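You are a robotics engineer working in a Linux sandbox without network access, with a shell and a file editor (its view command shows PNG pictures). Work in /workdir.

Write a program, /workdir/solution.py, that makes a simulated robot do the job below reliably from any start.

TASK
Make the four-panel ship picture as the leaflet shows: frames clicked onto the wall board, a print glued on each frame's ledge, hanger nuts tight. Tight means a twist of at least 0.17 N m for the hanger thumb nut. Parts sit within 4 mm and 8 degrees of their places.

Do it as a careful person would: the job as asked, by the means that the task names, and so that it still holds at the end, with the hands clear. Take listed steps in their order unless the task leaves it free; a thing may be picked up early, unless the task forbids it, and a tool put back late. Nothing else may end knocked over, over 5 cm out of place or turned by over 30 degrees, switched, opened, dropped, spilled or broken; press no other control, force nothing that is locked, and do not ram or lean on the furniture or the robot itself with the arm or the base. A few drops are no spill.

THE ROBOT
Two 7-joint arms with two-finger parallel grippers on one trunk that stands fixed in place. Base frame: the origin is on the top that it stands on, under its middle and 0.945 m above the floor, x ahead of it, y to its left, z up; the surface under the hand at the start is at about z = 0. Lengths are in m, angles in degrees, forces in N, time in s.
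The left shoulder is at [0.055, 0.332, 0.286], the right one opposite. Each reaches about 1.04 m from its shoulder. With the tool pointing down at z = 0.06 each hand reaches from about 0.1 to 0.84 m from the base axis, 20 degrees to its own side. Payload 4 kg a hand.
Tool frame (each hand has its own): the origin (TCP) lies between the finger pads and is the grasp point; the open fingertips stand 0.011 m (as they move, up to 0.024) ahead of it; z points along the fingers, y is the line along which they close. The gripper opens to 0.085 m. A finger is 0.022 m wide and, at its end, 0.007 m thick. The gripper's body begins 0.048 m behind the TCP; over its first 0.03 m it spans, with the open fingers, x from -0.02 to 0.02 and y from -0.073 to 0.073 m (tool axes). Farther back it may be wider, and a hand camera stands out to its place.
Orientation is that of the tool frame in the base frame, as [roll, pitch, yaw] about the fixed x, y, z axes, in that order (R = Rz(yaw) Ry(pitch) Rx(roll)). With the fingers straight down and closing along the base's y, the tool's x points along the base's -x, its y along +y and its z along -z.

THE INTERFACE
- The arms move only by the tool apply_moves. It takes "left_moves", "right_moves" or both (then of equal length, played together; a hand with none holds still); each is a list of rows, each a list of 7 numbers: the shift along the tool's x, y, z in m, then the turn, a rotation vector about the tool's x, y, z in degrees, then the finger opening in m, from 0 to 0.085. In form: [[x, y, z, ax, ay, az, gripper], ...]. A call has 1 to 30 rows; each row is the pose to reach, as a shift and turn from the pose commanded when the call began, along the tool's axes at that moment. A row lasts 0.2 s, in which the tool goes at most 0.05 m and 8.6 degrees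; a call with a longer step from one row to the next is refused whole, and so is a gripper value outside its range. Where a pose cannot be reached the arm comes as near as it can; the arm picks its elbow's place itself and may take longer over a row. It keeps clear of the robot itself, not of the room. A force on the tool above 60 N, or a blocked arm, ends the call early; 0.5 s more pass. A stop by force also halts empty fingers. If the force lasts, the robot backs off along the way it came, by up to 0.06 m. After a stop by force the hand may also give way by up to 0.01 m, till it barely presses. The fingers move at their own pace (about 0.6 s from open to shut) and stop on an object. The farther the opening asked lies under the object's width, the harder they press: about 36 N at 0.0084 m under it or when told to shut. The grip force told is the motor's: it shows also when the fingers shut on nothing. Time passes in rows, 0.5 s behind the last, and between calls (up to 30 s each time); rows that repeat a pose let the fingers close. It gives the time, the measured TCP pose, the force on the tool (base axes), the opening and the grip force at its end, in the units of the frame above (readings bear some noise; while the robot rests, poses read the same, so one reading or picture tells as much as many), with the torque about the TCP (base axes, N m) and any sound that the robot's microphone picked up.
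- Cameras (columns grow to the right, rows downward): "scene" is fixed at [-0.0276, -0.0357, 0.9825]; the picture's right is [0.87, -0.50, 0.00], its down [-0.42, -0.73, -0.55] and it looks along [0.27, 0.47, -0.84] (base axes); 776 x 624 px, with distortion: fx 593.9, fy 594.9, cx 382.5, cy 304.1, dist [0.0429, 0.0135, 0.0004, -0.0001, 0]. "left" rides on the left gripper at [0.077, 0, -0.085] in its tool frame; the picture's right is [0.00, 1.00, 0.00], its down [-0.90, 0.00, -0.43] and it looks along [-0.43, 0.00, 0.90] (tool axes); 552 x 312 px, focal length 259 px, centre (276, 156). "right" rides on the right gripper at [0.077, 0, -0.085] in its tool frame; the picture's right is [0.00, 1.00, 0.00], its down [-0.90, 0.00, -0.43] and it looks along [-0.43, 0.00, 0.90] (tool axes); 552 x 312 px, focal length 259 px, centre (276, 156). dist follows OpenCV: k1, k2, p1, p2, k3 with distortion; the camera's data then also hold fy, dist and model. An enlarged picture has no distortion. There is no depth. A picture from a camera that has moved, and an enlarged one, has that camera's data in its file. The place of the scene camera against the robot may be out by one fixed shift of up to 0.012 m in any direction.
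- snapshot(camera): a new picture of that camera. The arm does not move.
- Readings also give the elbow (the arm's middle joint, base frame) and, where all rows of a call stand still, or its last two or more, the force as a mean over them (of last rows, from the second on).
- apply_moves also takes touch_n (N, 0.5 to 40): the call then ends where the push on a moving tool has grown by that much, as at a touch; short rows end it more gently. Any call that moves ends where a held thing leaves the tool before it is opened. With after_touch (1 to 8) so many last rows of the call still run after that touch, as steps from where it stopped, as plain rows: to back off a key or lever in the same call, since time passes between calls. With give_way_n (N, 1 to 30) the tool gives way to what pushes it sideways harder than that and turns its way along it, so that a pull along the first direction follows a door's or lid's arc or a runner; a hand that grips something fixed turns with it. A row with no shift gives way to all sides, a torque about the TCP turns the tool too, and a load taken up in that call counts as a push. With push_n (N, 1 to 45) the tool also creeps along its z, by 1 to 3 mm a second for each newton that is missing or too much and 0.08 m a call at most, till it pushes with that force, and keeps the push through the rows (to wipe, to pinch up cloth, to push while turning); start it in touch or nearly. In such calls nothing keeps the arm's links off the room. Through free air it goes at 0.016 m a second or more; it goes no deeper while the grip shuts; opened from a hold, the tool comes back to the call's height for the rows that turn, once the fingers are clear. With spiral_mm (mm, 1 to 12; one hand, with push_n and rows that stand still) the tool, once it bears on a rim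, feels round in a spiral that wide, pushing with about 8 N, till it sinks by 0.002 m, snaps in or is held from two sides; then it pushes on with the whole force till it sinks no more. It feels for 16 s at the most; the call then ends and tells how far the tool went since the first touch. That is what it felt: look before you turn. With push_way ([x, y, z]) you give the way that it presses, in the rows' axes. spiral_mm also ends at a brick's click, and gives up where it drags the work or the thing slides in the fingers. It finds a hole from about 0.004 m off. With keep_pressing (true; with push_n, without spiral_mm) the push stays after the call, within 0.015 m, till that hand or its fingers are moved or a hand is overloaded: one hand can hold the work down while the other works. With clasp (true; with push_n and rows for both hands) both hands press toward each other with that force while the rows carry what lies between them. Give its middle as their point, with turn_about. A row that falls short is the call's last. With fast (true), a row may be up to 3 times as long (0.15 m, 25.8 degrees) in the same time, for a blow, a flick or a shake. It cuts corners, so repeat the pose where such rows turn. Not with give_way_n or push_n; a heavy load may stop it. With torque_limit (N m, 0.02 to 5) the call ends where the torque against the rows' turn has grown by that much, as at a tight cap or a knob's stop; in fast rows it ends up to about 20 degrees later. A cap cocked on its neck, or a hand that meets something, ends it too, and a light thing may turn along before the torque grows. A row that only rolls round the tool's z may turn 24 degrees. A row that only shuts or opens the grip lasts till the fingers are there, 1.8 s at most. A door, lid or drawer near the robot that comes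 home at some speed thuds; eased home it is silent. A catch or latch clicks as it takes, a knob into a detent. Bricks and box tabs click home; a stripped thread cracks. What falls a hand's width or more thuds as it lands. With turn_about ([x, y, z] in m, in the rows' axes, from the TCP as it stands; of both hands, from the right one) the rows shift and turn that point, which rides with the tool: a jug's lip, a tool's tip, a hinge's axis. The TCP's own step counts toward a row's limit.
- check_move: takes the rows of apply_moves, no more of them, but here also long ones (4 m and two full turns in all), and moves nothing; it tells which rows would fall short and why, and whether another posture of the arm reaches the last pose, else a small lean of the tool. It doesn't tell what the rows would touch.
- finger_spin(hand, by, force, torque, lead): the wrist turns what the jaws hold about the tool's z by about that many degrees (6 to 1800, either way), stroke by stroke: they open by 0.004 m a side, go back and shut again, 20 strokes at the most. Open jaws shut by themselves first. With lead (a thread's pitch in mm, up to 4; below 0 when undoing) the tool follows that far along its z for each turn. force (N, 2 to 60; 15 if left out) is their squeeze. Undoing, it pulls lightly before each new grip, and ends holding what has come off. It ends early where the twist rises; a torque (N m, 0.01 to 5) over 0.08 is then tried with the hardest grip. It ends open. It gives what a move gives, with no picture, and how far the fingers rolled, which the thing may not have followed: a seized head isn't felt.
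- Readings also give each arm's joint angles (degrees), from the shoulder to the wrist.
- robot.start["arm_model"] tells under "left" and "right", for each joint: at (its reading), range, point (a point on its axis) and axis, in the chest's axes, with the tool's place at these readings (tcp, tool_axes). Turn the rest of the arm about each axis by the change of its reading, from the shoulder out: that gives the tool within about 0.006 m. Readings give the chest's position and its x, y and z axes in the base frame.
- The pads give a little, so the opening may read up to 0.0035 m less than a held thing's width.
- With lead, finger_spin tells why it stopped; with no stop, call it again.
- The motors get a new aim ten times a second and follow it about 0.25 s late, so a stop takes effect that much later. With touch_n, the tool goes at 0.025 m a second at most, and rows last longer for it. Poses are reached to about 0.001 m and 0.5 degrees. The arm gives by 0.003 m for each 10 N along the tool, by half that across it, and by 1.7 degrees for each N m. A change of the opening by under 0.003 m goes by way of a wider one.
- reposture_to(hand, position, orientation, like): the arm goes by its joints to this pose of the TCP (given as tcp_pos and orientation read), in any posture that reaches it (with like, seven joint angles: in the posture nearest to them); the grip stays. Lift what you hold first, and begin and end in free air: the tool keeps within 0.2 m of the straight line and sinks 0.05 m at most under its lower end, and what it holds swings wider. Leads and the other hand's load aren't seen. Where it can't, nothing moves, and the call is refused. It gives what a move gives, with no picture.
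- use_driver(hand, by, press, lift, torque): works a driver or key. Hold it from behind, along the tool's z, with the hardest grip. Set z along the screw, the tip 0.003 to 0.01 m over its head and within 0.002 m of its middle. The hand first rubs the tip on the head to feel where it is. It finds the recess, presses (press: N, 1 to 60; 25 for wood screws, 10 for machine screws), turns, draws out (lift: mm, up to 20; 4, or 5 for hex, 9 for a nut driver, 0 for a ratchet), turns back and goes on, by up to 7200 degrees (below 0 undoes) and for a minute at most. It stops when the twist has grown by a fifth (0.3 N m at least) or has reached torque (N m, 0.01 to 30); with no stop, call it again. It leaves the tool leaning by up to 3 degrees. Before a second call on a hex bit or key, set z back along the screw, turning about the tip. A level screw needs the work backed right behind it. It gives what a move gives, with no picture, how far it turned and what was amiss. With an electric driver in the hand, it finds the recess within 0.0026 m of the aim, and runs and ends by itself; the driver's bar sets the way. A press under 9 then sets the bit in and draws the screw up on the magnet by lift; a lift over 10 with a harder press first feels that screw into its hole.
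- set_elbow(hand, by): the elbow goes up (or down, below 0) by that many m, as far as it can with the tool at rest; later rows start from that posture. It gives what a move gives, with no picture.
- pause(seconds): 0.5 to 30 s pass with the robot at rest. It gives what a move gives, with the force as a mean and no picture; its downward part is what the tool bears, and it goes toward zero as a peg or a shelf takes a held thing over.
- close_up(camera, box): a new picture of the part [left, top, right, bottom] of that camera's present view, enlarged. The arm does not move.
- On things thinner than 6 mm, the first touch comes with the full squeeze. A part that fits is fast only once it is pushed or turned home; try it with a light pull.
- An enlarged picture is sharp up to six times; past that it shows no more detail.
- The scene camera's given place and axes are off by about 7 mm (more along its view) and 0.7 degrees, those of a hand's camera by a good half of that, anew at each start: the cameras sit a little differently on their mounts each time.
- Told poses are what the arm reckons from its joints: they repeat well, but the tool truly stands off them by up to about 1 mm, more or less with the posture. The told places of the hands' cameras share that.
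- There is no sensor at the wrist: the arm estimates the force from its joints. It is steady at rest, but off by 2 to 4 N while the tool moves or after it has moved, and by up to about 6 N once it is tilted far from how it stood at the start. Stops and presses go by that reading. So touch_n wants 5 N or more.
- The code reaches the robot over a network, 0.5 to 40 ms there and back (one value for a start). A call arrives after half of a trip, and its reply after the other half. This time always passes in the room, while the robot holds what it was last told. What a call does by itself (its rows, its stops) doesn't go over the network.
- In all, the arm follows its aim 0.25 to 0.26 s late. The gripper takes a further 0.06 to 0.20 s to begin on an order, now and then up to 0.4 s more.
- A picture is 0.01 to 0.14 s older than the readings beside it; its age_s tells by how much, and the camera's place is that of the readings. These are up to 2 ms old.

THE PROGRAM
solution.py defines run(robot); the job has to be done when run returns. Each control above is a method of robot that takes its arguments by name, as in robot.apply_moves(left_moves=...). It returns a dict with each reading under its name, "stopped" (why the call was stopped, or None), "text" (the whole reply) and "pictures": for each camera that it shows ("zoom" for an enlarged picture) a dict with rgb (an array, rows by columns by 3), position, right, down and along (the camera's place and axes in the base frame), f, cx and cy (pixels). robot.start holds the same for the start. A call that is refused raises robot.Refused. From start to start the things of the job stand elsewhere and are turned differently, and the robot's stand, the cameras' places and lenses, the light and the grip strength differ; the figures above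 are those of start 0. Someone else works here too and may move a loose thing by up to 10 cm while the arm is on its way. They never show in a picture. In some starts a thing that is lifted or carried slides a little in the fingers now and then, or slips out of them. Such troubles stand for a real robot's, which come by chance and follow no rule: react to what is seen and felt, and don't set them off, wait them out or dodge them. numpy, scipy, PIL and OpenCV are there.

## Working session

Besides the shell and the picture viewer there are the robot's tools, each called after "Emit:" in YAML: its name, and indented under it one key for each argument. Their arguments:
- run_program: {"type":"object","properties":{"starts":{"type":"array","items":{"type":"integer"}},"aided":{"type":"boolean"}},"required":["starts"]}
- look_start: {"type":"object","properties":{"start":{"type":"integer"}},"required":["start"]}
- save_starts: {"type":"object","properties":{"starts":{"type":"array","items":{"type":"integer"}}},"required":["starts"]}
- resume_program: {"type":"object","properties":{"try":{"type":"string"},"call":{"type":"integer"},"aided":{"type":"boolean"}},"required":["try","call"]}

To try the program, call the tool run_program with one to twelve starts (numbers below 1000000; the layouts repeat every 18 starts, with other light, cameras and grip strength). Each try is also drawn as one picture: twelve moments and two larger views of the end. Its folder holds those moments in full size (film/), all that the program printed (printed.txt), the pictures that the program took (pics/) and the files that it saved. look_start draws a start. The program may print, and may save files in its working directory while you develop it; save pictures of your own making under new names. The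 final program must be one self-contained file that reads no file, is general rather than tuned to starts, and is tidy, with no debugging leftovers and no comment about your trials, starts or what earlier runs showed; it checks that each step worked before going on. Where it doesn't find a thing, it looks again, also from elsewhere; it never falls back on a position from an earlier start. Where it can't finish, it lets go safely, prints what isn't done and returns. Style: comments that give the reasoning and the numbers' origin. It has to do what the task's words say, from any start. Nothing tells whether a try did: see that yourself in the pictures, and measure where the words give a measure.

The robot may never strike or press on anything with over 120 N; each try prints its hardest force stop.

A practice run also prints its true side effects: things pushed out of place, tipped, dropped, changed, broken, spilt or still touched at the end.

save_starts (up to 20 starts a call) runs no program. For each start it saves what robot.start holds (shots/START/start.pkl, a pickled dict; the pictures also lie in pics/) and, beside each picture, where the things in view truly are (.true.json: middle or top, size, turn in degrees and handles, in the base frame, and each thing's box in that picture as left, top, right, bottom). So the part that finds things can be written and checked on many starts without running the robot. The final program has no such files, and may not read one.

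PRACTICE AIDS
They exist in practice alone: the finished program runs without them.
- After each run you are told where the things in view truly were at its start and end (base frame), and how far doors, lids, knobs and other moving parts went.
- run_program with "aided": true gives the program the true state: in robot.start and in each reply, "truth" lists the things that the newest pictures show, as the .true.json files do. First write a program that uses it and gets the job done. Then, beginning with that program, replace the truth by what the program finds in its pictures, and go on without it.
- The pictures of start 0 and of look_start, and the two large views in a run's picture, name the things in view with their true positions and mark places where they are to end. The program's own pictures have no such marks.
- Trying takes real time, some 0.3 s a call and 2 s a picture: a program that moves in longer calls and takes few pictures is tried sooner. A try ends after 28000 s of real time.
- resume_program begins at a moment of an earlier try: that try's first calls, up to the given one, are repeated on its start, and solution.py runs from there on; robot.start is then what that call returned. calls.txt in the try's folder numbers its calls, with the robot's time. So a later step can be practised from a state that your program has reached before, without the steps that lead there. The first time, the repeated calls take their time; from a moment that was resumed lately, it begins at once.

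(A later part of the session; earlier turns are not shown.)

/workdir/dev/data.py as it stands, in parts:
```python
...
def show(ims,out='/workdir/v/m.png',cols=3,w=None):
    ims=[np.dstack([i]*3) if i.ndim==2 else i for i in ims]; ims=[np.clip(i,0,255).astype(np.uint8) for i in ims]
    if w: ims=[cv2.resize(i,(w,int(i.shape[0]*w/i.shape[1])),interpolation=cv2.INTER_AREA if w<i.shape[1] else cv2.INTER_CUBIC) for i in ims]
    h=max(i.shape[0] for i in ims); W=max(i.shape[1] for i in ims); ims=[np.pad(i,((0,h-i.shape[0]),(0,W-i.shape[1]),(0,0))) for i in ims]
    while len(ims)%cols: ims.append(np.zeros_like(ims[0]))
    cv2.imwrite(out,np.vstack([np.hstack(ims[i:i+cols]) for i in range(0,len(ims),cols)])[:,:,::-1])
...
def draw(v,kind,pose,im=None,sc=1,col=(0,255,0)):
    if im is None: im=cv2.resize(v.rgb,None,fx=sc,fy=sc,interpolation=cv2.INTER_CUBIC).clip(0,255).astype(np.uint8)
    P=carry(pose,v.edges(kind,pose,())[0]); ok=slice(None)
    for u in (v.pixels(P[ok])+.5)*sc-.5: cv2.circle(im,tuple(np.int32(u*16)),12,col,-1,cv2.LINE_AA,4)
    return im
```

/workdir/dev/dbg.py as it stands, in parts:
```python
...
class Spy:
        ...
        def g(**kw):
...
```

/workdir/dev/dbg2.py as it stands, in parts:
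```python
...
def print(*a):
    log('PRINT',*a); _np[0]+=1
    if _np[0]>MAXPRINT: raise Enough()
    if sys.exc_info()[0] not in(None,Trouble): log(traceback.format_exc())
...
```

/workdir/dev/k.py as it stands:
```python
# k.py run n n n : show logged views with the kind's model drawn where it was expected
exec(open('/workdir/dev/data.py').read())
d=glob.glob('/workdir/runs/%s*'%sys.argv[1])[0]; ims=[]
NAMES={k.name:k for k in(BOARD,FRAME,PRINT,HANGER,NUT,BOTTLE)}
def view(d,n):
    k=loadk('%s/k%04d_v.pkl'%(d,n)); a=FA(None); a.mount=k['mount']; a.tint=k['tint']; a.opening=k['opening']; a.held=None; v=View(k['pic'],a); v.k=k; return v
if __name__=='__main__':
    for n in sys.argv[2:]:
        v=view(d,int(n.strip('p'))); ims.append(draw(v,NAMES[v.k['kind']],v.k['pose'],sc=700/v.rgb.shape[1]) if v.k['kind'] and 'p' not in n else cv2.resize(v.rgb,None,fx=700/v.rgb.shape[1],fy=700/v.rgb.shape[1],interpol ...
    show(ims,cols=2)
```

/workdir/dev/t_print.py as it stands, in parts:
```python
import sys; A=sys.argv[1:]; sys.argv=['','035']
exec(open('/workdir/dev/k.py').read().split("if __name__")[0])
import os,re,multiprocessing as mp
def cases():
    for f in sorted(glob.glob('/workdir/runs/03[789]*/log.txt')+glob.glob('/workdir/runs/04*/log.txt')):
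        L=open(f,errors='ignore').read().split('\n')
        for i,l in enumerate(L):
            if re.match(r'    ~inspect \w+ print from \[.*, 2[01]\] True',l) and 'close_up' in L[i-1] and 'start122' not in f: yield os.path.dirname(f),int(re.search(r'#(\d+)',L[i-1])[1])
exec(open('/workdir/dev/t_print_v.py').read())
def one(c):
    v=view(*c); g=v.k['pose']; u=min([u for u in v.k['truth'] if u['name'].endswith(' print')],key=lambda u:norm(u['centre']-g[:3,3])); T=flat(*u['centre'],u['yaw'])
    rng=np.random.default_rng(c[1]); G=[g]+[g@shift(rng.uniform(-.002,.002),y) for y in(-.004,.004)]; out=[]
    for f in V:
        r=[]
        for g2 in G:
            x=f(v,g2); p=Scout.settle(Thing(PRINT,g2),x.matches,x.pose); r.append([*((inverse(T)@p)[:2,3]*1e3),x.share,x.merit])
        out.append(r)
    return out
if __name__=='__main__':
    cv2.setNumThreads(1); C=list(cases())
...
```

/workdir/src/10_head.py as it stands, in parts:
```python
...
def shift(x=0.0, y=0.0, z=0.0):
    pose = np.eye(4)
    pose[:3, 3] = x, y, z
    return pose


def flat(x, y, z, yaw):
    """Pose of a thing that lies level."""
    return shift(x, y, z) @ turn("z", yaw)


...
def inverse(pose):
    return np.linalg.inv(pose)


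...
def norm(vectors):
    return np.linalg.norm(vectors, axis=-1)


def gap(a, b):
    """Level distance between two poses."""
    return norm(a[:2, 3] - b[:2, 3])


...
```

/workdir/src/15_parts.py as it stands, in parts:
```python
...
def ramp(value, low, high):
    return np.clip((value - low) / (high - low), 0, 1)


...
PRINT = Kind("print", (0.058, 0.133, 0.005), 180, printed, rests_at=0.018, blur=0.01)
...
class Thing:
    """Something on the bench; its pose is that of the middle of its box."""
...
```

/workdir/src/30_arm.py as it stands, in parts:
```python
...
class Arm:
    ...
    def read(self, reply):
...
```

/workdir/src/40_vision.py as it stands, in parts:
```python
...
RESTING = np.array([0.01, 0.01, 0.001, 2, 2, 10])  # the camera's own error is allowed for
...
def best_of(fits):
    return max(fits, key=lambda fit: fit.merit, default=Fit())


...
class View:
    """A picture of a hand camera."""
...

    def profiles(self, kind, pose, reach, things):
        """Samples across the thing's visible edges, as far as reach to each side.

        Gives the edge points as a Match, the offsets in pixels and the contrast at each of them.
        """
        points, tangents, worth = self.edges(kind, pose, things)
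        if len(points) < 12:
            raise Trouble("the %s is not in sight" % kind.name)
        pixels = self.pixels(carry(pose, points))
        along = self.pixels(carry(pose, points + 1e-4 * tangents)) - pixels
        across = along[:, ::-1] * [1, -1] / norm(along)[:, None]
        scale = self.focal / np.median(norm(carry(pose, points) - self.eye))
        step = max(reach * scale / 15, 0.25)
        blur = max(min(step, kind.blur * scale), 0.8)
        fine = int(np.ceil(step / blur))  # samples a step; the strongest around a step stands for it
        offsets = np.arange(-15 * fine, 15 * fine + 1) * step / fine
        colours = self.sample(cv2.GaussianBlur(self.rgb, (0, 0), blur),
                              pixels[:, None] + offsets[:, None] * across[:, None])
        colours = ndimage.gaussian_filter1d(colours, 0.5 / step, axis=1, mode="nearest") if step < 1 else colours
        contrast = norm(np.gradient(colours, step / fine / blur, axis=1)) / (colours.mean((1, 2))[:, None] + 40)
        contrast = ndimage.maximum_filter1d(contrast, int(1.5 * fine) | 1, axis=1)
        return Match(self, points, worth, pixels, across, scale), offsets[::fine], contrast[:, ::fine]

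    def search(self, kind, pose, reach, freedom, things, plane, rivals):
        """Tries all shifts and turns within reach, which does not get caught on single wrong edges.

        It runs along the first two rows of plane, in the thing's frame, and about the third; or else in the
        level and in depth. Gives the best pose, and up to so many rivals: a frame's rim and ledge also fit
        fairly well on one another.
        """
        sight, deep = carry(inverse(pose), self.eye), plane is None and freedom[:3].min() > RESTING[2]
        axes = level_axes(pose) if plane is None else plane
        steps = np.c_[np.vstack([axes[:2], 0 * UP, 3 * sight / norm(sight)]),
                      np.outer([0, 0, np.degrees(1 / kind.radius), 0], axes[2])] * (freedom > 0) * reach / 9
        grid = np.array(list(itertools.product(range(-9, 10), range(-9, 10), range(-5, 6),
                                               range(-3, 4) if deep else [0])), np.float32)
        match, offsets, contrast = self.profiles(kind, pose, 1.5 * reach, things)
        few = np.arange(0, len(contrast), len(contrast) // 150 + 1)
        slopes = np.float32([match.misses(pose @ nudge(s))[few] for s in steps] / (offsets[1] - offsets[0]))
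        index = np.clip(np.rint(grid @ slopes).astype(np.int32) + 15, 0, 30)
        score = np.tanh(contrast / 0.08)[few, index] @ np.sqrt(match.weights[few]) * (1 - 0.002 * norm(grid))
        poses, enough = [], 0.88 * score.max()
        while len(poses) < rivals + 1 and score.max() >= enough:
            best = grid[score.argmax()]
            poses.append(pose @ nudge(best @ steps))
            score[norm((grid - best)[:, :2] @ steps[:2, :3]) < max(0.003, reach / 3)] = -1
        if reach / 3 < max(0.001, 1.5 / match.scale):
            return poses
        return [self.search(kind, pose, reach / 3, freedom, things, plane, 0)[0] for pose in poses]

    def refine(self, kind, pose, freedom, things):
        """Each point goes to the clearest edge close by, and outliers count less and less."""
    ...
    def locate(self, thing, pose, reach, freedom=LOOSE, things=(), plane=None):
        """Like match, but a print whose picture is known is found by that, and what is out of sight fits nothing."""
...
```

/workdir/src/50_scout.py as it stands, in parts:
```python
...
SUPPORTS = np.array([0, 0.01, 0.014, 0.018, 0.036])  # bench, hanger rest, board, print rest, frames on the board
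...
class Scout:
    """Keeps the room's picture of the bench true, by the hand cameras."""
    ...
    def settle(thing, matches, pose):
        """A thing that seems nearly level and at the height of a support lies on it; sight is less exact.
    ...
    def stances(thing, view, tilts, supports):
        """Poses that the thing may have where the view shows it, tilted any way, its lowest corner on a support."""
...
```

View /workdir/v/m.png

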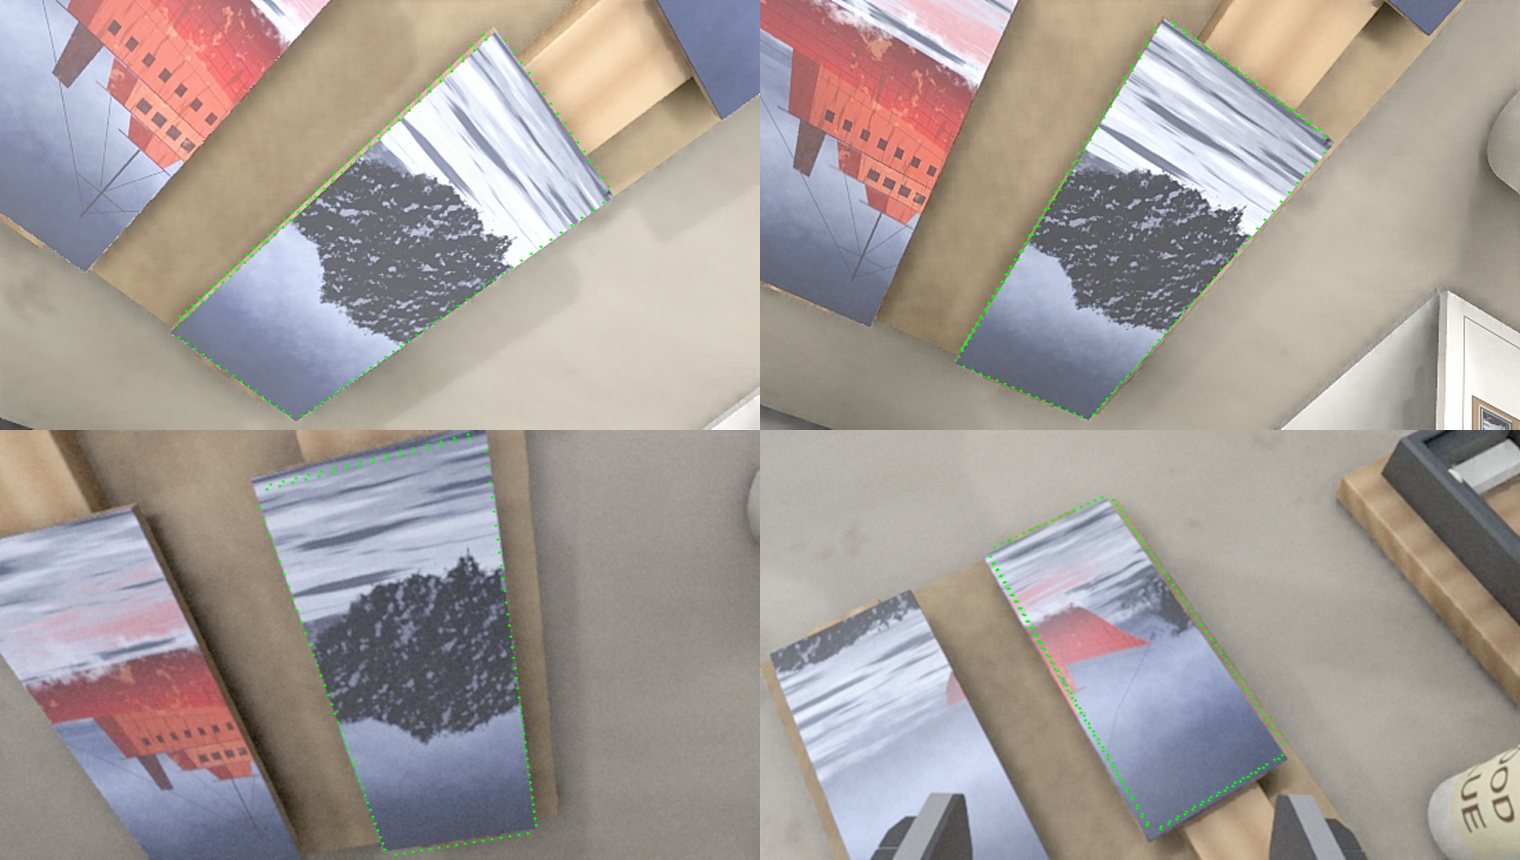

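```bash
cd /workdir && cat > dev/t_print_v.py <<'E'
import inspect,textwrap
_src=open('/workdir/src/40_vision.py').read(); _a=_src.index('    def profiles'); _body=textwrap.dedent(_src[_a:_src.index('    def search')])
_body=_body.replace("    contrast = ndimage.maximum_filter1d","""    if MODE[0] and reach > MODE[2]:
        rgb = (colours + 4) / self.arm.tint; bright = rgb.mean(-1)
        rating = MODE[3]((rgb[..., 0] - rgb[..., 1]) / bright, (rgb[..., 1] - rgb[..., 2]) / bright, bright)
        contrast = MODE[0] * np.tanh(contrast / 0.1) + MODE[1]*np.maximum(np.gradient(rating, step / fine / blur, axis=1), 0)
    contrast = ndimage.maximum_filter1d""")
exec(_body); View.profiles=profiles; MODE=[0,0,0,0]
def go(v,g,r,n):
    f=RESTING; return best_of(v.refine(PRINT,p,f,()) for p in v.search(PRINT,g,r,f,(),None,n))
def pr2(red,yellow,bright): return np.maximum(ramp(-yellow, -0.1, 0.08), ramp(red - yellow, 0.1, 0.3))
def mk(a,b,c,col=printed,n=2):
    def f(v,g):
        MODE[:]=a,b,c,col; return go(v,g,.01,n)
    f.__name__='m%s_%s_%s_%s_%d'%(a,b,c,col.__name__,n); return f
V=[mk(0,0,0),mk(.04,.3,0),mk(.04,.3,.0045),mk(.04,.3,.0045,n=0),mk(.02,.3,.0045,n=0),mk(.04,.3,.0045,pr2,n=0),mk(.02,.3,.0045,pr2,n=0)]
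E
time OMP_NUM_THREADS=1 python3 dev/t_print.py
```

```text
m0_0_0_printed_2 rms [1.11, 2.36] bad 21 of 348 share [0.55 0.66 0.78 0.98]
m0.04_0.3_0_printed_2 rms [1.27, 1.98] bad 15 of 348 share [0.41 0.55 0.75 0.96]
m0.04_0.3_0.0045_printed_2 rms [1.25, 2.01] bad 18 of 348 share [0.5  0.55 0.78 0.98]
m0.04_0.3_0.0045_printed_0 rms [1.06, 1.94] bad 17 of 348 share [0.52 0.55 0.75 0.98]
m0.02_0.3_0.0045_printed_0 rms [1.17, 1.94] bad 17 of 348 share [0.5  0.55 0.78 0.98]
m0.04_0.3_0.0045_pr2_0 rms [1.08, 1.97] bad 16 of 348 share [0.51 0.55 0.72 0.98]
m0.02_0.3_0.0045_pr2_0 rms [1.08, 1.77] bad 13 of 348 share [0.33 0.51 0.72 0.98]
038_start159 262 [4.94, 0.82, 0.58] [-1.8, 0.98, 0.85] [-1.91, 0.91, 0.64] [-1.91, 0.91, 0.64] [-1.84, 0.79, 0.58] [-1.83, 0.79, 0.58] [-1.91, 0.91, 0.65]
038_start161 260 [8.64, 0.78, 0.59] [8.44, 0.75, 0.43] [8.65, 0.79, 0.59] [8.65, 0.79, 0.59] [8.65, 0.79, 0.59] [8.66, 0.79, 0.59] [8.64, 0.78, 0.59]
039_start161 286 [9.14, 0.75, 0.53] [3.63, 0.62, 0.43] [4.54, 0.74, 0.48] [4.54, 0.74, 0.48] [4.54, 0.74, 0.48] [4.54, 0.72, 0.48] [4.54, 0.72, 0.48]
040_start0 270 [8.97, 0.7, 0.53] [8.8, 0.77, 0.61] [9.01, 0.83, 0.66] [8.98, 0.69, 0.53] [9.02, 0.83, 0.66] [8.99, 0.69, 0.52] [8.97, 0.7, 0.53]
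040_start161 269 [8.99, 0.8, 0.6] [8.8, 0.74, 0.42] [8.98, 0.79, 0.59] [8.98, 0.79, 0.59] [8.99, 0.8, 0.6] [8.99, 0.8, 0.6] [8.99, 0.8, 0.6]
040_start178 285 [8.26, 0.66, 0.43] [8.57, 0.56, 0.4] [9.44, 0.66, 0.39] [8.29, 0.65, 0.42] [8.29, 0.65, 0.42] [9.44, 0.67, 0.4] [9.44, 0.67, 0.4]
040_start182 265 [14.44, 0.66, 0.33] [4.37, 0.41, 0.29] [4.16, 0.55, 0.3] [4.16, 0.55, 0.3] [4.16, 0.55, 0.3] [4.16, 0.55, 0.3] [4.16, 0.55, 0.3]
040_start182 271 [9.06, 0.77, 0.53] [1.36, 0.84, 0.64] [1.76, 0.67, 0.48] [1.76, 0.67, 0.48] [1.76, 0.67, 0.48] [1.75, 0.68, 0.49] [1.75, 0.7, 0.51]
real	1m2.741s
user	1m53.850s
sys	0m5.483s
```

```bash
cd /workdir && cat > dev/t_print2.py <<'E'
exec(open('/workdir/dev/t_print.py').read().split("if __name__=='__main__'")[0].replace('.split("if __name__")','.split("if "+"__name__")'))
for c in [('038_start161',260),('040_start0',270),('040_start178',285),('040_start161',269)]:
    v=view('/workdir/runs/'+c[0],c[1]); g=v.k['pose']; u=min([u for u in v.k['truth'] if u['name'].endswith(' print')],key=lambda u:norm(u['centre']-g[:3,3])); T=flat(*u['centre'],u['yaw'])
    G=[g]+[g@shift(0,y) for y in(-.004,.004)]; W=[]
    for g2 in G:
        x=V[-1](v,g2); p=Scout.settle(Thing(PRINT,g2),x.matches,x.pose); print(c,((inverse(T)@g2)[:3,3]*1e3).round(1),((inverse(T)@p)[:3,3]*1e3).round(1),round(x.share,2),round(x.merit,2)); W.append((gap(p,T),x.pose))
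    v.rgb=255*(v.rgb/255)**.6; ims.append(draw(v,PRINT,max(W,key=lambda w:w[0])[1],sc=760/v.rgb.shape[1]))
show(ims,cols=2)
E
OMP_NUM_THREADS=1 python3 dev/t_print2.py
```

```text
('038_start161', 260) [  1.    4.8 -10.4] [-2.4  8.6 -8.5] 0.8 0.61
('038_start161', 260) [  1.    0.8 -10.3] [-2.3  8.6 -8.5] 0.78 0.59
('038_start161', 260) [  1.    8.8 -10.4] [-2.4  8.6 -8.5] 0.79 0.59
('040_start0', 270) [ 1.9  4.  -9.5] [-1.2  9.  -8.5] 0.7 0.53
('040_start0', 270) [ 1.9  0.  -9.4] [-1.4  0.7 -8.5] 0.35 0.24
('040_start0', 270) [ 1.9  8.  -9.5] [-1.3  0.6 -8.5] 0.36 0.25
('040_start178', 285) [ 2.   2.3 -9.4] [ 2.8 -1.7 -8.5] 0.48 0.29
('040_start178', 285) [ 1.9 -1.7 -9.2] [ 2.8 -1.7 -8.5] 0.48 0.3
('040_start178', 285) [ 2.1  6.3 -9.5] [ 2.8 -0.9 -8.5] 0.52 0.32
('040_start161', 269) [  0.9   4.7 -10. ] [-2.4  9.  -8.5] 0.79 0.59
('040_start161', 269) [  0.9   0.7 -10. ] [-2.4  9.  -8.5] 0.8 0.6
('040_start161', 269) [  0.9   8.7 -10. ] [-2.4  9.  -8.5] 0.8 0.6
```

View /workdir/v/m.png

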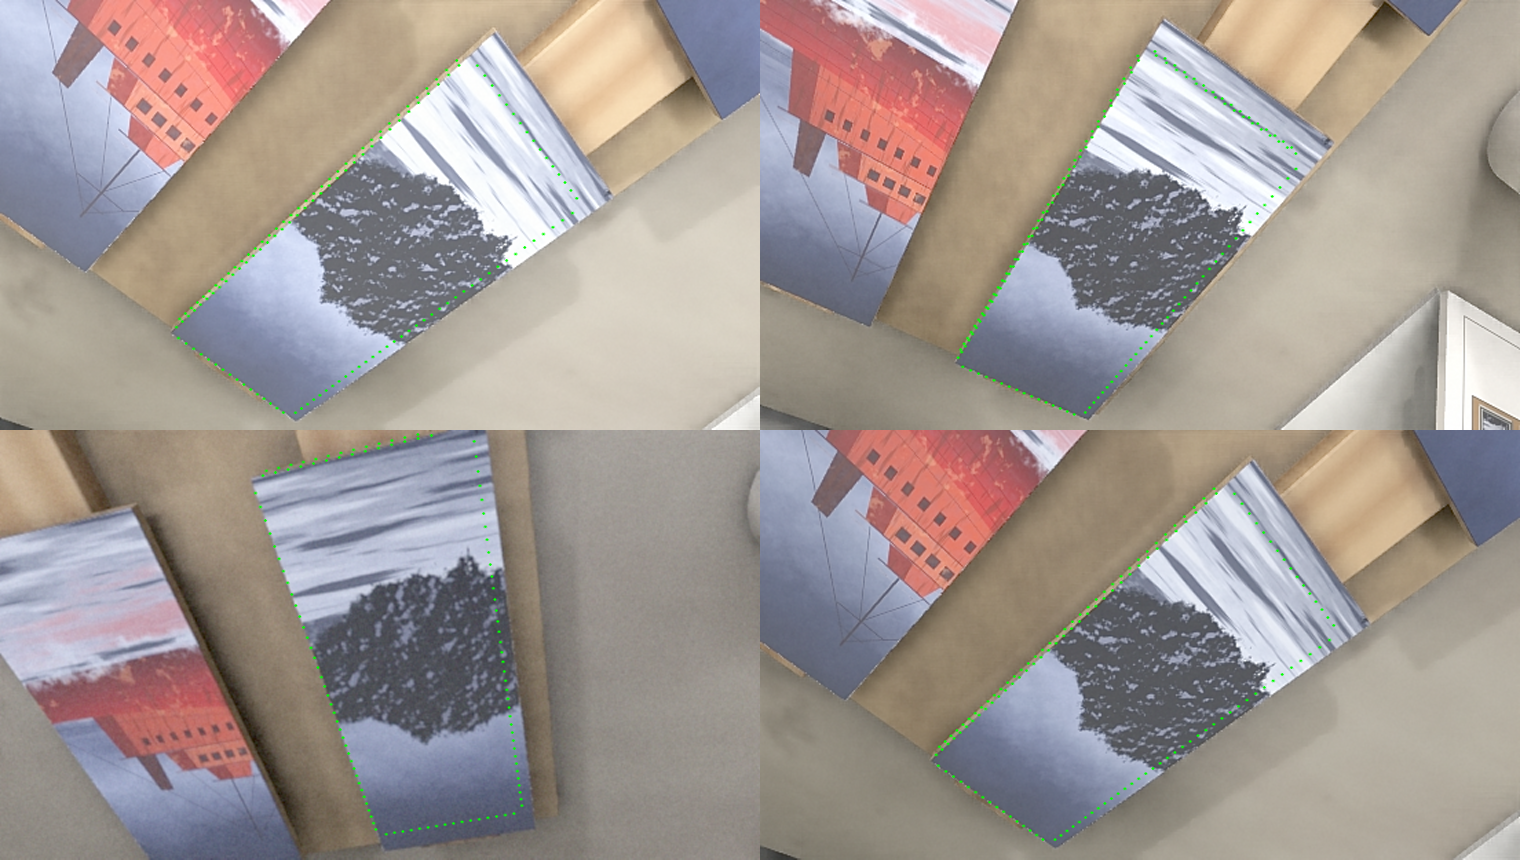

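```bash
cd /workdir && cat > dev/t_print3.py <<'E'
exec(open('/workdir/dev/t_print.py').read().split("def one(c)")[0].replace('.split("if __name__")','.split("if "+"__name__")'))
def first(v,g):
    th=Thing(PRINT,g); sup=[th.foot,*SUPPORTS[np.abs(SUPPORTS-th.foot)>.003]]
    return best_of(v.locate(th,p,.01,RESTING) for p in Scout.stances(th,v,[0],sup))
VV=[(0,0,0,printed),(.04,.3,0,printed),(.04,.3,.0045,printed),(.04,.3,.0015,printed),(.04,.3,0,pr2),(.04,.3,.0015,pr2),(.06,.3,.0015,pr2)]
def one(c):
    v=view(*c); g=v.k['pose']; u=min([u for u in v.k['truth'] if u['name'].endswith(' print')],key=lambda u:norm(u['centre']-g[:3,3])); T=flat(*u['centre'],u['yaw']); T[2,3]=.0205
    rng=np.random.default_rng(c[1]); G=[T@flat(rng.uniform(-.003,.003),y,0,rng.uniform(-1.5,1.5)) for y in(-.005,.005)]; out=[]
    for m in VV:
        r=[]; MODE[:]=m
        for g2 in G:
            x=first(v,g2); p=Scout.settle(Thing(PRINT,g2),x.matches,x.pose); r.append([*((inverse(T)@p)[:3,3]*1e3),x.share,x.merit])
        out.append(r)
    return out
if __name__=='__main__':
    cv2.setNumThreads(1); C=list(cases())
    with mp.Pool(2) as P: R=np.array(P.map(one,C))
    for i,f in enumerate(VV):
        e=R[:,i].reshape(-1,5); d=np.hypot(*e[:,:2].T); z=abs(e[:,2])>2; ok=~z&(d<4.2); print(f[:3],f[3].__name__,'rms',np.sqrt((e[ok,:2]**2).mean(0)).round(2).tolist(),'bad',((d>4.2)&~z).sum(),'wrong z',z.sum(),'of',len(e),'share',np.percentile(e[ok,3],[0,1,5,50]).round(2))
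    for c,r in zip(C,R):
        if norm(r[...,:3]).max()>4.2: print(os.path.basename(c[0]),c[1],*[x[norm(x[:,:3]).argmax(),1:4].round(1).tolist() for x in r])
E
time OMP_NUM_THREADS=1 python3 dev/t_print3.py
```

```text
(0, 0, 0) printed rms [0.87, 1.07] bad 3 wrong z 1 of 232 share [0.74 0.85 0.89 0.99]
(0.04, 0.3, 0) printed rms [0.91, 1.08] bad 0 wrong z 0 of 232 share [0.76 0.79 0.84 0.96]
(0.04, 0.3, 0.0045) printed rms [0.88, 1.08] bad 0 wrong z 0 of 232 share [0.73 0.76 0.86 0.98]
(0.04, 0.3, 0.0015) printed rms [0.89, 1.07] bad 0 wrong z 2 of 232 share [0.77 0.9  0.92 0.98]
(0.04, 0.3, 0) pr2 rms [0.93, 1.12] bad 0 wrong z 31 of 232 share [0.71 0.75 0.78 0.95]
(0.04, 0.3, 0.0015) pr2 rms [0.88, 1.12] bad 0 wrong z 0 of 232 share [0.7  0.74 0.77 0.98]
(0.06, 0.3, 0.0015) pr2 rms [0.86, 1.1] bad 5 wrong z 18 of 232 share [0.69 0.71 0.76 0.98]
038_start146 280 [-0.1, -0.0, 0.9] [-0.2, -0.0, 0.9] [-0.1, -0.0, 0.9] [-0.1, -0.0, 0.9] [-5.2, 18.0, 0.7] [-0.1, -0.0, 0.9] [-0.1, -0.0, 0.9]
038_start157 268 [1.4, -0.0, 1.0] [1.2, -0.0, 0.9] [1.4, -0.0, 1.0] [1.4, -0.0, 1.0] [-4.2, 18.0, 0.7] [2.3, -0.0, 0.8] [2.4, -0.0, 0.7]
038_start157 272 [9.1, -0.0, 0.8] [0.9, -0.0, 0.9] [1.7, -0.0, 0.9] [0.9, -0.0, 0.9] [1.9, -0.0, 0.8] [1.8, -0.0, 0.8] [9.1, -0.0, 0.9]
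038_start158 279 [-1.6, -0.0, 1.0] [-1.7, -0.0, 1.0] [-1.6, -0.0, 0.9] [-1.7, -0.0, 1.0] [-1.6, -0.0, 0.9] [-1.6, -0.0, 0.9] [10.0, -18.0, 0.6]
038_start159 260 [-1.1, -0.0, 1.0] [-1.2, -0.0, 1.0] [-1.1, -0.0, 1.0] [-1.1, -0.0, 1.0] [1.5, -4.0, 0.7] [-0.3, -0.0, 0.8] [-0.2, -0.0, 0.7]
038_start159 262 [4.9, -0.0, 0.8] [-1.8, -0.0, 1.0] [-1.8, -0.0, 0.8] [-1.9, -0.0, 1.0] [-1.8, -0.0, 1.0] [-1.7, -0.0, 0.9] [10.2, -18.0, 0.7]
038_start161 256 [1.2, -0.0, 0.9] [1.2, -0.0, 1.0] [1.2, -0.0, 1.0] [1.2, -0.0, 1.0] [3.7, -4.0, 0.7] [2.1, -0.0, 0.8] [2.1, -0.0, 0.7]
038_start54 169 [-0.3, -0.0, 1.0] [-0.5, -0.0, 1.0] [-0.3, -0.0, 1.0] [-0.3, -0.0, 1.0] [-5.4, 18.0, 0.5] [0.2, -0.0, 0.8] [0.5, -0.0, 0.8]
039_start153 265 [-0.4, -0.0, 1.0] [-0.6, -0.0, 1.0] [-0.4, -0.0, 1.0] [-0.5, -0.0, 1.0] [-5.7, 18.0, 0.6] [0.3, -0.0, 0.9] [0.6, -0.0, 0.8]
039_start158 293 [-1.8, -0.0, 1.0] [-1.7, -0.0, 1.0] [-1.8, -0.0, 1.0] [-1.7, -0.0, 0.9] [-1.7, -0.0, 1.0] [-1.6, -0.0, 0.9] [1.9, -8.0, 0.7]
039_start161 290 [0.8, -0.0, 1.0] [0.7, -0.0, 1.0] [0.8, -0.0, 1.0] [0.8, -0.0, 1.0] [-4.2, 18.0, 0.6] [1.5, -0.0, 0.9] [1.9, -0.0, 0.8]
039_start162 267 [-1.3, -0.0, 0.9] [-1.4, -0.0, 1.0] [-1.3, -0.0, 0.9] [-1.3, -0.0, 0.9] [1.5, -4.0, 0.7] [-0.4, -0.0, 0.8] [-0.2, -0.0, 0.8]
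039_start162 269 [-0.5, -0.0, 0.9] [-0.9, -0.0, 0.9] [-0.5, -0.0, 0.8] [-0.7, -0.0, 0.9] [5.8, -18.0, 0.6] [-0.4, -0.0, 0.8] [7.0, -0.0, 0.9]
039_start163 265 [-0.8, -0.0, 0.9] [-1.0, -0.0, 0.9] [-0.8, -0.0, 0.9] [-0.8, -0.0, 0.9] [-5.8, 18.0, 0.6] [-0.2, -0.0, 0.8] [0.2, -0.0, 0.8]
039_start169 280 [-0.4, -0.0, 1.0] [-0.3, -0.0, 1.0] [-0.4, -0.0, 1.0] [-0.4, -0.0, 1.0] [-0.3, -0.0, 1.0] [-0.2, -0.0, 1.0] [-6.6, 18.0, 0.7]
039_start169 284 [-1.2, -0.0, 1.0] [-1.2, -0.0, 1.0] [-1.2, -0.0, 1.0] [-1.2, -0.0, 1.0] [2.1, -8.0, 0.6] [-1.2, -0.0, 1.0] [-7.0, 18.0, 0.7]
039_start172 359 [-0.9, -0.0, 1.0] [-0.9, -0.0, 1.0] [-0.9, -0.0, 1.0] [-0.8, -0.0, 1.0] [-0.9, -0.0, 1.0] [-0.8, -0.0, 1.0] [2.6, -8.0, 0.8]
040_start158 295 [-1.7, -0.0, 0.9] [-1.6, -0.0, 1.0] [-1.7, -0.0, 0.9] [-1.6, -0.0, 1.0] [-1.6, -0.0, 1.0] [-1.6, -0.0, 1.0] [2.0, -8.0, 0.8]
040_start161 263 [0.9, -0.0, 1.0] [0.9, -0.0, 1.0] [0.9, -0.0, 1.0] [0.9, -0.0, 1.0] [3.4, -4.0, 0.7] [1.8, -0.0, 0.8] [1.9, -0.0, 0.8]
040_start161 269 [2.3, -0.0, 0.9] [0.7, -0.0, 0.8] [1.0, -0.0, 1.0] [8.1, -8.0, 0.8] [2.0, -0.0, 0.9] [2.4, -0.0, 0.9] [2.4, -0.0, 0.9]
040_start163 263 [-0.6, -0.0, 0.9] [-0.8, -0.0, 1.0] [-0.6, -0.0, 0.9] [-0.7, -0.0, 0.9] [1.9, -4.0, 0.7] [0.1, -0.0, 0.8] [0.4, -0.0, 0.8]
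040_start175 324 [-1.0, -0.0, 1.0] [-1.0, -0.0, 1.0] [-1.0, -0.0, 1.0] [-1.0, -0.0, 1.0] [-0.7, -0.0, 0.9] [-0.8, -0.0, 0.9] [10.6, -18.0, 0.7]
040_start176 268 [-0.4, -0.0, 0.9] [-0.3, -0.0, 1.0] [-0.4, -0.0, 0.9] [-0.3, -0.0, 1.0] [-0.3, -0.0, 1.0] [-0.3, -0.0, 1.0] [11.3, -18.0, 0.7]
040_start178 277 [-1.4, -0.0, 1.0] [-1.4, -0.0, 1.0] [-1.4, -0.0, 1.0] [-1.3, -0.0, 1.0] [-6.1, 18.0, 0.6] [-0.3, -0.0, 0.7] [-0.3, -0.0, 0.7]
040_start178 279 [-1.3, -0.0, 1.0] [-1.4, -0.0, 0.9] [-1.3, -0.0, 1.0] [-1.4, -0.0, 1.0] [-6.1, 18.0, 0.6] [-1.2, -0.0, 1.0] [-1.0, -0.0, 0.9]
040_start178 285 [-1.6, -0.0, 0.9] [-1.9, -0.0, 0.8] [-1.6, -0.0, 0.9] [-1.8, -0.0, 0.9] [-18.7, 18.0, 0.7] [-1.3, -0.0, 0.9] [-1.2, -0.0, 0.8]
040_start182 265 [5.6, -0.0, 0.9] [2.3, -0.0, 1.0] [2.6, -0.0, 0.9] [2.6, -0.0, 0.9] [2.7, -0.0, 0.9] [2.7, -0.0, 0.9] [5.6, -0.0, 0.9]
040_start182 269 [0.5, -0.0, 1.0] [0.4, -0.0, 1.0] [0.5, -0.0, 1.0] [0.5, -0.0, 1.0] [2.8, -4.0, 0.6] [1.0, -0.0, 0.7] [1.1, -0.0, 0.7]
040_start182 271 [13.1, -18.0, 0.8] [1.6, -0.0, 0.8] [1.7, -0.0, 0.7] [1.7, -0.0, 0.8] [1.8, -0.0, 0.8] [1.7, -0.0, 0.8] [9.1, -0.0, 0.8]
040_start54 268 [-0.4, -0.0, 1.0] [-0.4, -0.0, 0.9] [-0.4, -0.0, 1.0] [-0.3, -0.0, 1.0] [-5.2, 18.0, 0.5] [0.8, -0.0, 0.7] [2.3, -4.0, 0.7]
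040_start54 272 [0.4, -0.0, 0.9] [-0.3, -0.0, 0.9] [0.4, -0.0, 0.9] [-0.1, -0.0, 0.9] [0.6, -0.0, 0.8] [0.6, -0.0, 0.8] [7.8, -0.0, 0.8]
real	6m6.986s
user	11m6.814s
sys	0m28.139s
```

```bash
cd /workdir && cat dev/x40.py; cat src/30_arm.py; cat dev/s.sh dev/l.sh dev/v.sh
```

```text
_cwd=os.getcwd(); _S=int(_cwd.split('start')[-1]) if 'start' in _cwd else -1
def misfit(self,part,frame):
        self.see_board()
        seat = part.pose
        arm, _ = self.scout.look(seat[:3, 3], 0.2)
        view = arm.picture(FRAME, frame.pose)
        lies = view.locate(part, seat, 0.005).pose
        middle = view.locate(frame, frame.pose, 0.003, SLIDING, [Thing(PRINT, lies @ shift(z=0.002))]).pose
        error = flat(*middle[:2, 3], 0, yaw_of(seat) + wrap(yaw_of(middle) - yaw_of(seat), 180)) @ inverse(
            flat(*lies[:2, 3], 0, yaw_of(lies)))
        log('    ~misfit',(inverse(seat)@error@seat)[:2,3]*1e3,yaw_of(error)); return seat,lies,error
def over(self,tools,opening,extra):
        plans=[]
        for arm in self.arms:
            costs, joints = arm.postures(np.stack([LIFT @ tools, tools], 1), opening, skip=[self.board, *self.fitted, arm.other])
            costs += extra + arm.other.cost_of_parking
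            plans.append(Plan(costs.min(), arm, None, tools[costs.argmin()], joints[costs.argmin()]))
        cost, arm, _, tool, joints = min(plans, key=lambda plan: plan.cost)
        arm.other.park(); arm.travel(joints); arm.line(shift(z=0.012) @ tool, opening); return arm,tool
def expA(job,part,frame):
    seat,lies,error=misfit(job,part,frame); end=-np.sign((inverse(seat)@error@seat)[1,3]); at=flat(*lies[:2,3],seat[2,3],yaw_of(lies))
    g=pinch(PRINT,(0.,)*3,.0058,ALONG,(end*(.0665+.007+.004),),36); arm,tool=over(job,at@g.poses,0.,g.costs)
    arm.creep(tool); arm.true_up(tool); goal=error@shift(*(-end*.005*seat[:3,1]))@tool
    for k in range(1,7): arm.line(tool+(goal-tool)*k/6*(np.arange(4)==3),step=.001)
    arm.lift()
def expB(job,part,frame,lift):
    seat,lies,error=misfit(job,part,frame); end=-np.sign((inverse(seat)@error@seat)[1,3]); at=flat(*lies[:2,3],seat[2,3],yaw_of(lies))
    g=pinch(PRINT,(.058,.066,.054),.0052,ACROSS,(end*.05,),36); arm,tool=over(job,at@g.poses,.066,g.costs)
    arm.creep(tool); arm.grip(.054)
    for z in np.arange(.003,lift+1e-4,.003): arm.line(shift(z=z)@tool,step=.001)
    report(job)
    arm.line(shift(z=lift)@error@tool,step=.001); arm.creep(error@tool,6,GENTLE); arm.grip(.064); arm.lift()
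def expC(job,part,frame):
    seat,lies,error=misfit(job,part,frame); end=-np.sign((inverse(seat)@error@seat)[1,3])
    arm,_=job.feel(part,.036,end*.055); arm.press(8,rest=3); goal=error@shift(*(-end*.003*seat[:3,1]))@arm.aim
    arm.press(8,goal); arm.lift()
if _S in(0,54,55):
    MAXPRINT=22; SKIP={15,16,17,18,19,20}
    _bbm=Job.board_by_mark; _done=set()
    def _b(self,arm,kind,x):
        p=_bbm(self,arm,kind,x)
        if kind is PRINT and x not in _done:
            _done.add(x); e=shift(0,[.005,-.005,.006,-.004][list(SLOTS).index(x)])
            log('    ~EXPERIMENT offset',e[:2,3]); p=p@e
        return p
    Job.board_by_mark=_b
    def HOOK(job,i):
        if i in(8,10,12,14):
            n=(i-8)//2; x=SLOTS[n]; part,frame=job.parts[PRINT,x],job.parts[FRAME,x]; report(job)
            which={0:'BBBB',54:'AbCA',55:'CAbC'}[_S][n]; log('    ~EXPERIMENT',which)
            try: {'A':expA,'C':expC,'B':lambda *a:expB(*a,.012),'b':lambda *a:expB(*a,.003)}[which](job,part,frame)
            except Trouble as e: log('    ~EXPERIMENT failed',e); job.recover()
            report(job); SKIP.add(i)
            for y in(-.038,.038): job.feel(part,.036,y)[0].lift()
            job.arms[0].park()
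        if i in(9,11,13): pass

def flip(job,p,lean,falls):
    sp=job.spots(Thing(PRINT,p.pose),job.board.pose)[0][0]; h=lambda a: .0125*np.sin(np.radians(a))+.007*abs(np.cos(np.radians(a)))
    T,F=(np.array([shift(*sp[:2,3],h(l))@turn('z',a)@turn('x',l)@turn('z',r) for a in range(0,360,30) for r in range(0,360,30)]) for l in(lean,falls))
    p.pose=F[job.set_down(job.pick(p,job.plan(p,p.pose,T,False)),T)]; eyes=[]
    for i in range(8 if falls>100 else 1):
        v=job.scout.close_view(p,eyes); eyes.append(v.eye); tr(job.arms[0].robot,'thumb')
    log('    ~EXPERIMENT flipped',lean); job.scout.inspect(p)
if _S in(72,57):  # nut upside down
    MAXPRINT=22; SKIP=set(range(1,15))
    def HOOK(job,i):
        if i in(17,19):
            p=job.choose(NUT,job.board.pose)
            try:
                flip(job,p,84,90)
                for lean in(150,140,130):
                    try: flip(job,p,lean,180); break
                    except OutOfReach: log('    ~EXPERIMENT no plan',lean)
            except Trouble as e: log('    ~EXPERIMENT failed',e); job.recover()
            p.pose=flat(*p.pose[:2,3],.007,0); p.doubtful=True


# ---------------------------------------------------------------- moving an arm

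OPEN = 0.085
BACK = shift(z=-0.08)  # the tool comes to a thing, and leaves it, along its own axis
LIFT = shift(z=0.06)  # what it holds goes straight up and down
GENTLE = 0.0015  # a row's length where a touch is meant: the stop comes 0.25 s late, and each mm adds 3 N
WORK_MARGIN = 0.009  # free distance asked of a working pose
WAY_MARGIN = 0.025  # and of the way there
CAMERA = shift(0.077, 0, -0.0844) @ turn("y", -25.5) @ turn("z", 90)  # in the tool frame
JOINT_WEIGHTS = np.array([1, 1, 1, 1, 0.6, 0.8, 0.4])  # what a degree of each joint costs


class Arm:
    def __init__(self, robot, side, room):
        self.robot, self.side, self.room = robot, side, room
        self.chain = Chain(robot.start, side)
        outward = np.sign(self.chain.foot[1])
        self.home = np.array([70 * outward, -5, 0, 100, 0, 85, 70 * outward]) * self.chain.signs
        self.mount = np.eye(4)  # where the camera truly sits, from where it is told to
        self.tint = None  # the bench's colour in that camera
        self.held = None  # the thing between the fingers; its pose is then given in the tool frame
        self.hold = None  # the Grip that it is held in
        self.bias = np.zeros(3)  # from the TCP as it is read to where the camera's told place has it
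        self.read(robot.start)
        self.aim = self.pose  # the pose last commanded: rows count from it
        self.order = OPEN  # the opening last commanded
        room.arms.append(self)

    def read(self, reply):
        rotation = Rotation.from_euler("xyz", reply[self.side + "_orientation"], degrees=True)
        self.pose = pose_of(reply[self.side + "_tcp_pos"] + self.bias, rotation.as_matrix())
        self.joints = np.array(reply[self.side + "_joint angles"], float)
        self.opening = reply[self.side + "_gripper_width"]
        self.squeeze = reply[self.side + "_grip_force"]
        self.text = reply["text"]
        return reply

    @property
    def other(self):
        return next(arm for arm in self.room.arms if arm is not self)

    @property
    def load(self):
        return NO_LOAD if self.held is None else box_balls(self.held.pose, self.held.size)

    @property
    def cost_of_parking(self):
        return 0.03 * np.abs(self.joints - self.home) @ JOINT_WEIGHTS

    def capsules(self, joints):
        places, tool = (a[0] for a in self.chain.forward(joints))
        return ((places[0] * [1, 1, 0], places[1], FOOT_RADIUS), (places[1], places[3], 0.07),
                (places[3], places[5], 0.07), (places[5], tool[:3, 3], 0.11))

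    def postures(self, poses, opening=OPEN, load=NO_LOAD, skip=()):
        """Rates m sequences of k tool poses (m, k, 4, 4) that are to be gone through in line.

        Gives each one's cost (inf if it cannot be done) and the best joints for its first pose.
        """
        poses = np.asarray(poses)
        elbows, flips = np.repeat(Chain.ELBOWS, 2), np.tile([1.0, -1.0], len(Chain.ELBOWS))
        joints = self.chain.solve(poses[:, None], elbows[:, None], flips[:, None])
        slack = self.chain.slack(joints).min(-1)
        good = slack > 4
        good &= (np.abs(np.diff(np.nan_to_num(joints), axis=2)) < 70).all((2, 3))
        free = np.zeros(good.shape)
        if good.any():
            free[good] = self.room.clearance(self, joints[good].reshape(-1, 7), hand_balls(opening, load),
                                             True, skip).reshape(good.sum(), -1).min(1)
        way = np.abs(np.nan_to_num(joints[:, :, 0]) - self.joints) @ JOINT_WEIGHTS
        cost = (0.03 * way + 0.08 * np.abs(elbows) + 0.6 * np.maximum(15 - slack, 0)
                + 500 * np.maximum(WAY_MARGIN - free, 0))
        cost[~good | (free < WORK_MARGIN)] = np.inf
        best, each = cost.argmin(1), np.arange(len(poses))
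        return cost[each, best], joints[each, best, 0]

    def route(self, goal):
        """Postures between which straight moves of the joints lead to the goal in free air."""
        balls = hand_balls(self.opening, self.load)
        start = self.joints
        ends = np.minimum(self.room.clearance(self, [start, goal], balls) - 0.003, WAY_MARGIN)

        def free(froms, tos):
            # Near either end the way may be as tight as that end is.
            part = np.linspace(0, 1, 26)[:, None]
            joints = (froms[:, None] + part * (tos - froms)[:, None]).reshape(-1, 7)
            eased = [e + 0.001 * np.maximum(np.abs(joints - q).max(1) - 8, 0)
                     for e, q in zip(ends, (start, goal))]
            need = np.minimum(np.minimum(*eased), WAY_MARGIN)
            return (self.room.clearance(self, joints, balls) >= need).reshape(len(froms), -1).all(1)

        def length(*vias):
            """In degrees. A load is kept low, where a fall does no harm: 0.1 m of height count as 60."""
            way = norm(np.diff([start, *vias, goal], axis=0) * JOINT_WEIGHTS).sum()
            return way if self.held is None else way + 600 * max(heights[via.tobytes()] for via in vias)

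        if free(start[None], goal[None])[0]:
            return [goal]
        random = np.random.default_rng(0)
        for spread in (12, 25, 45, 70):
            vias = start + random.random((150, 1)) * (goal - start) + random.normal(0, spread, (150, 7))
            vias = np.clip(vias, self.chain.limits[:, 0] + 8, self.chain.limits[:, 1] - 8)
            vias = vias[(self.room.clearance(self, vias, balls) > WAY_MARGIN) & (vias[:, 3] > 20)]
            if not len(vias):
                continue
            heights = {via.tobytes(): z for via, z in zip(vias, self.chain.forward(vias)[1][:, 2, 3])}
            out = free(np.tile(start, (len(vias), 1)), vias)
            home = free(vias, np.tile(goal, (len(vias), 1)))
            if (out & home).any():
                return [min(vias[out & home], key=length), goal]
            pairs = sorted(itertools.product(vias[out], vias[home]), key=lambda pair: length(*pair))[:200]
            if pairs:
                joined = free(*np.swapaxes(pairs, 0, 1))
                if joined.any():
                    return [*pairs[joined.argmax()], goal]
        raise Trouble("no free way for the %s arm" % self.side)

    def hop(self, goal):
        """One straight move of the joints, halved while it is more than reposture_to takes."""
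        part = np.linspace(0, 1, 13)[:, None]
        tool = self.chain.forward(self.joints + part * (goal - self.joints))[1]
        path = tool[:, :3, 3]
        bulge = norm(path - path[0] - part * (path[-1] - path[0])).max()
        sag = min(path[0, 2], path[-1, 2]) - path[:, 2].min()
        size = np.abs((goal - self.joints) * JOINT_WEIGHTS).max()
        if bulge < 0.12 and sag < 0.03 and size < 75:
            try:
                angles = Rotation.from_matrix(tool[-1, :3, :3]).as_euler("xyz", degrees=True)
                reply = self.read(self.robot.reposture_to(
                    hand=self.side, position=(path[-1] - self.bias).tolist(),
                    orientation=angles.tolist(), like=goal.tolist()))
            except self.robot.Refused as refusal:
                if size < 15:
                    raise Trouble("a move of the %s arm was refused: %s" % (self.side, refusal))
            else:
                self.aim = self.pose if reply["stopped"] else tool[-1]
                if reply["stopped"]:
                    raise Trouble("the %s arm was stopped: %s" % (self.side, reply["stopped"]))
                return
        self.hop((self.joints + goal) / 2)
        self.hop(goal)

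    def travel(self, goal):
        """Goes to a posture; fingers and load first come straight up from between the things."""
        balls = hand_balls(self.opening, self.load)
        lowest = (carry(self.pose, balls[:, :3])[:, 2] - balls[:, 3]).min()
        if lowest < Room.CLUTTER:
            self.line(shift(z=Room.CLUTTER + 0.02 - lowest) @ self.aim)
        if np.abs(goal - self.joints).max() > 0.3:
            for joints in self.route(goal):
                self.hop(joints)

    def rows(self, rows, **options):
        """Plays rows; gives why they were stopped, if they were."""
        reply = self.read(self.robot.apply_moves(**{self.side + "_moves": rows}, **options))
        self.order = rows[-1][6]
        if reply["stopped"] or "push_n" in options or "out of reach" in self.text:
            self.aim = self.pose
        else:
            last = Rotation.from_rotvec(rows[-1][3:6], degrees=True).as_matrix()
            self.aim = self.aim @ pose_of(rows[-1][:3], last)
        return reply["stopped"]

    def line(self, pose=None, opening=None, step=0.03, rest=0, **options):
        """Takes the tool straight to a pose. With options a stop is told, otherwise it is trouble."""
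        pose = self.aim if pose is None else pose
        opening = self.order if opening is None else opening
        while True:
            move = inverse(self.aim) @ pose
            whole = np.r_[move[:3, 3], rotvec_of(move)]
            count = int(max(norm(whole[:3]) / step, norm(whole[3:]) / 8) + 1)
            rows = [[*(whole * min((i + 1) / count, 1)).tolist(), float(opening)]
                    for i in range(count + rest)]
            stopped = self.rows(rows[:30], **options)
            if stopped and not options:
                raise Trouble("the %s arm was stopped: %s" % (self.side, stopped))
            if stopped or len(rows) <= 30 or "out of reach" in self.text:
                return stopped

    def through(self, poses, **options):
        """Plays up to 30 poses, a row each."""
        moves = inverse(self.aim) @ poses
        return self.rows([[*move[:3, 3].tolist(), *rotvec_of(move).tolist(), self.order] for move in moves], **options)

    def creep(self, pose, force=6, step=0.004):
        """Goes slowly toward a pose; gives by how much it fell short, because it touched something."""
        stopped = self.line(pose, step=step, touch_n=force)
        if stopped and "as was asked" not in stopped:
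            raise Trouble("the %s arm was stopped: %s" % (self.side, stopped))
        return norm((self.pose - pose)[:3, 3]) if stopped else 0.0

    def true_up(self, pose):
        """Friction leaves the tool up to 1 mm and half a degree off its aim; aims past the pose by that."""
        for _ in range(2):
            miss = inverse(self.pose) @ pose
            if gap(self.pose, pose) > 0.0005 or norm(rotvec_of(miss)) > 0.4:
                self.line(self.aim @ miss)

    def grip(self, opening):
        self.line(opening=opening)

    def holds(self, grip):
        """Whether the fingers have stopped on something as wide as the grip expects. The pads give 3.5 mm."""
        return max(grip.shut + 0.001, grip.width - 0.004) < self.opening < grip.width + 0.003

    def lift(self):
        self.line(LIFT @ self.aim)

    def press(self, force, pose=None, **options):
        """Bears straight down with a force, on the spot or along the way to a pose."""
        self.line(pose, step=0.001, push_n=force, push_way=(-self.pose[2, :3]).tolist(), **options)

    def back_off(self):
        self.line(self.aim @ BACK)

    def park(self):
        """Folds the arm up on its own side, where it hides nothing and hinders nobody."""
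        if np.abs(self.joints - self.home).max() > 10:
            self.travel(self.home)

    def picture(self, kind=None, pose=None):
        """A view through the hand camera; enlarged, if a thing is given, to that and 10 mm round it."""
        whole = self.robot.start["pictures"][self.side]
        size = frame = np.array(whole["rgb"].shape[1::-1])
        if kind is not None:
            corners = np.array(list(itertools.product((-1, 1), repeat=3))) * (kind.size / 2 + [0.01, 0.01, 0])
            seen = carry(inverse(self.pose @ CAMERA @ self.mount) @ pose, corners)
            pixels = np.clip(frame / 2 + whole["f"] * seen[:, :2] / np.maximum(seen[:, 2:], 0.01), 0, frame)
            size = np.clip((np.ptp(pixels, axis=0) / frame).max(), 1 / 6, 1) * frame
        if size[0] > 0.9 * frame[0]:
            view = View(self.robot.snapshot(camera=self.side)["pictures"][self.side], self)
        else:
            corner = np.clip((pixels.min(0) + pixels.max(0) - size) / 2, 0, frame - size)
            box = np.rint([*corner, *(corner + size)]).astype(int).tolist()
            view = View(self.robot.close_up(camera=self.side, box=box)["pictures"]["zoom"], self)
        self.bias += 0.25 * (view.tool - self.pose)[:3, 3]
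        self.pose = view.tool
        return view
#!/bin/bash
# s.sh run-prefix : short summary of each start
for d in /workdir/runs/$1*; do echo "== $(basename $d) $(grep '^STEP' $d/log.txt | tail -1) | $(tail -1 $d/log.txt | cut -c1-100)"; grep -a "^PRINT\|^FAILED\|Error\|REFUSED\|on board\|thud\|crack" $d/log.txt | cut -c1-${2:-420}; done
#!/bin/bash
# l.sh run from to [width]: log between call numbers, terse
d=$(ls -d /workdir/runs/$1* | head -1); awk -v a=$2 -v b=$3 '/^  #/{n=substr($1,2)+0} n>=a&&n<=b' $d/log.txt | grep -av "snapshot\|close_up\|~fit" | sed "s/ q=\[[^]]*\]//; s/'head pan,tilt: \[[^]]*\]',* *//; s/ \[\]$//; s/[\"']stopped in row [0-9]* ([a-z]* hand): the force on the tool changed by as much.*/TOUCH/; s/stopped in row/row/; s/apply_ //; s/-0\.0,/0,/g; s/ 0\.0,/ 0,/g; s/\[0\.0,/[0,/; s/{'touch_n': \([0-9]*\)}/T\1/; s/'push_way': \[[^]]*\]//; s/ tz=[-0-9.]*//; s/; the commanded pose.*//; s/, /,/g" | grep -av "repost dq=[0-9]* *p=.*gf=[0-9.]* *$" | uniq | cut -c1-${4:-170}
#!/bin/bash
# v.sh run from to [width] : log between STEP from and STEP to, tidied
d=$(ls -d /workdir/runs/$1* | head -1); awk -v a=$2 -v b=$3 '/^STEP/{on=($2>=a&&$2<=b)} on' $d/log.txt | grep -v "repost dq=[0-9]* *p.*\] $\|snapshot\|close_up" | sed "s/ q=\[[^]]*\]//; s/[\"']stopped in row [0-9]* ([a-z]* hand): the force on the tool changed by as much.*/TOUCH/; s/stopped in row/row/; s/apply_ //; s/-0\.0,/0,/g; s/ 0\.0,/ 0,/g; s/\[0\.0,/[0,/; s/{'touch_n': \([0-9]*\)}/T\1/; s/, /,/g" | cut -c1-${4:-200}
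```

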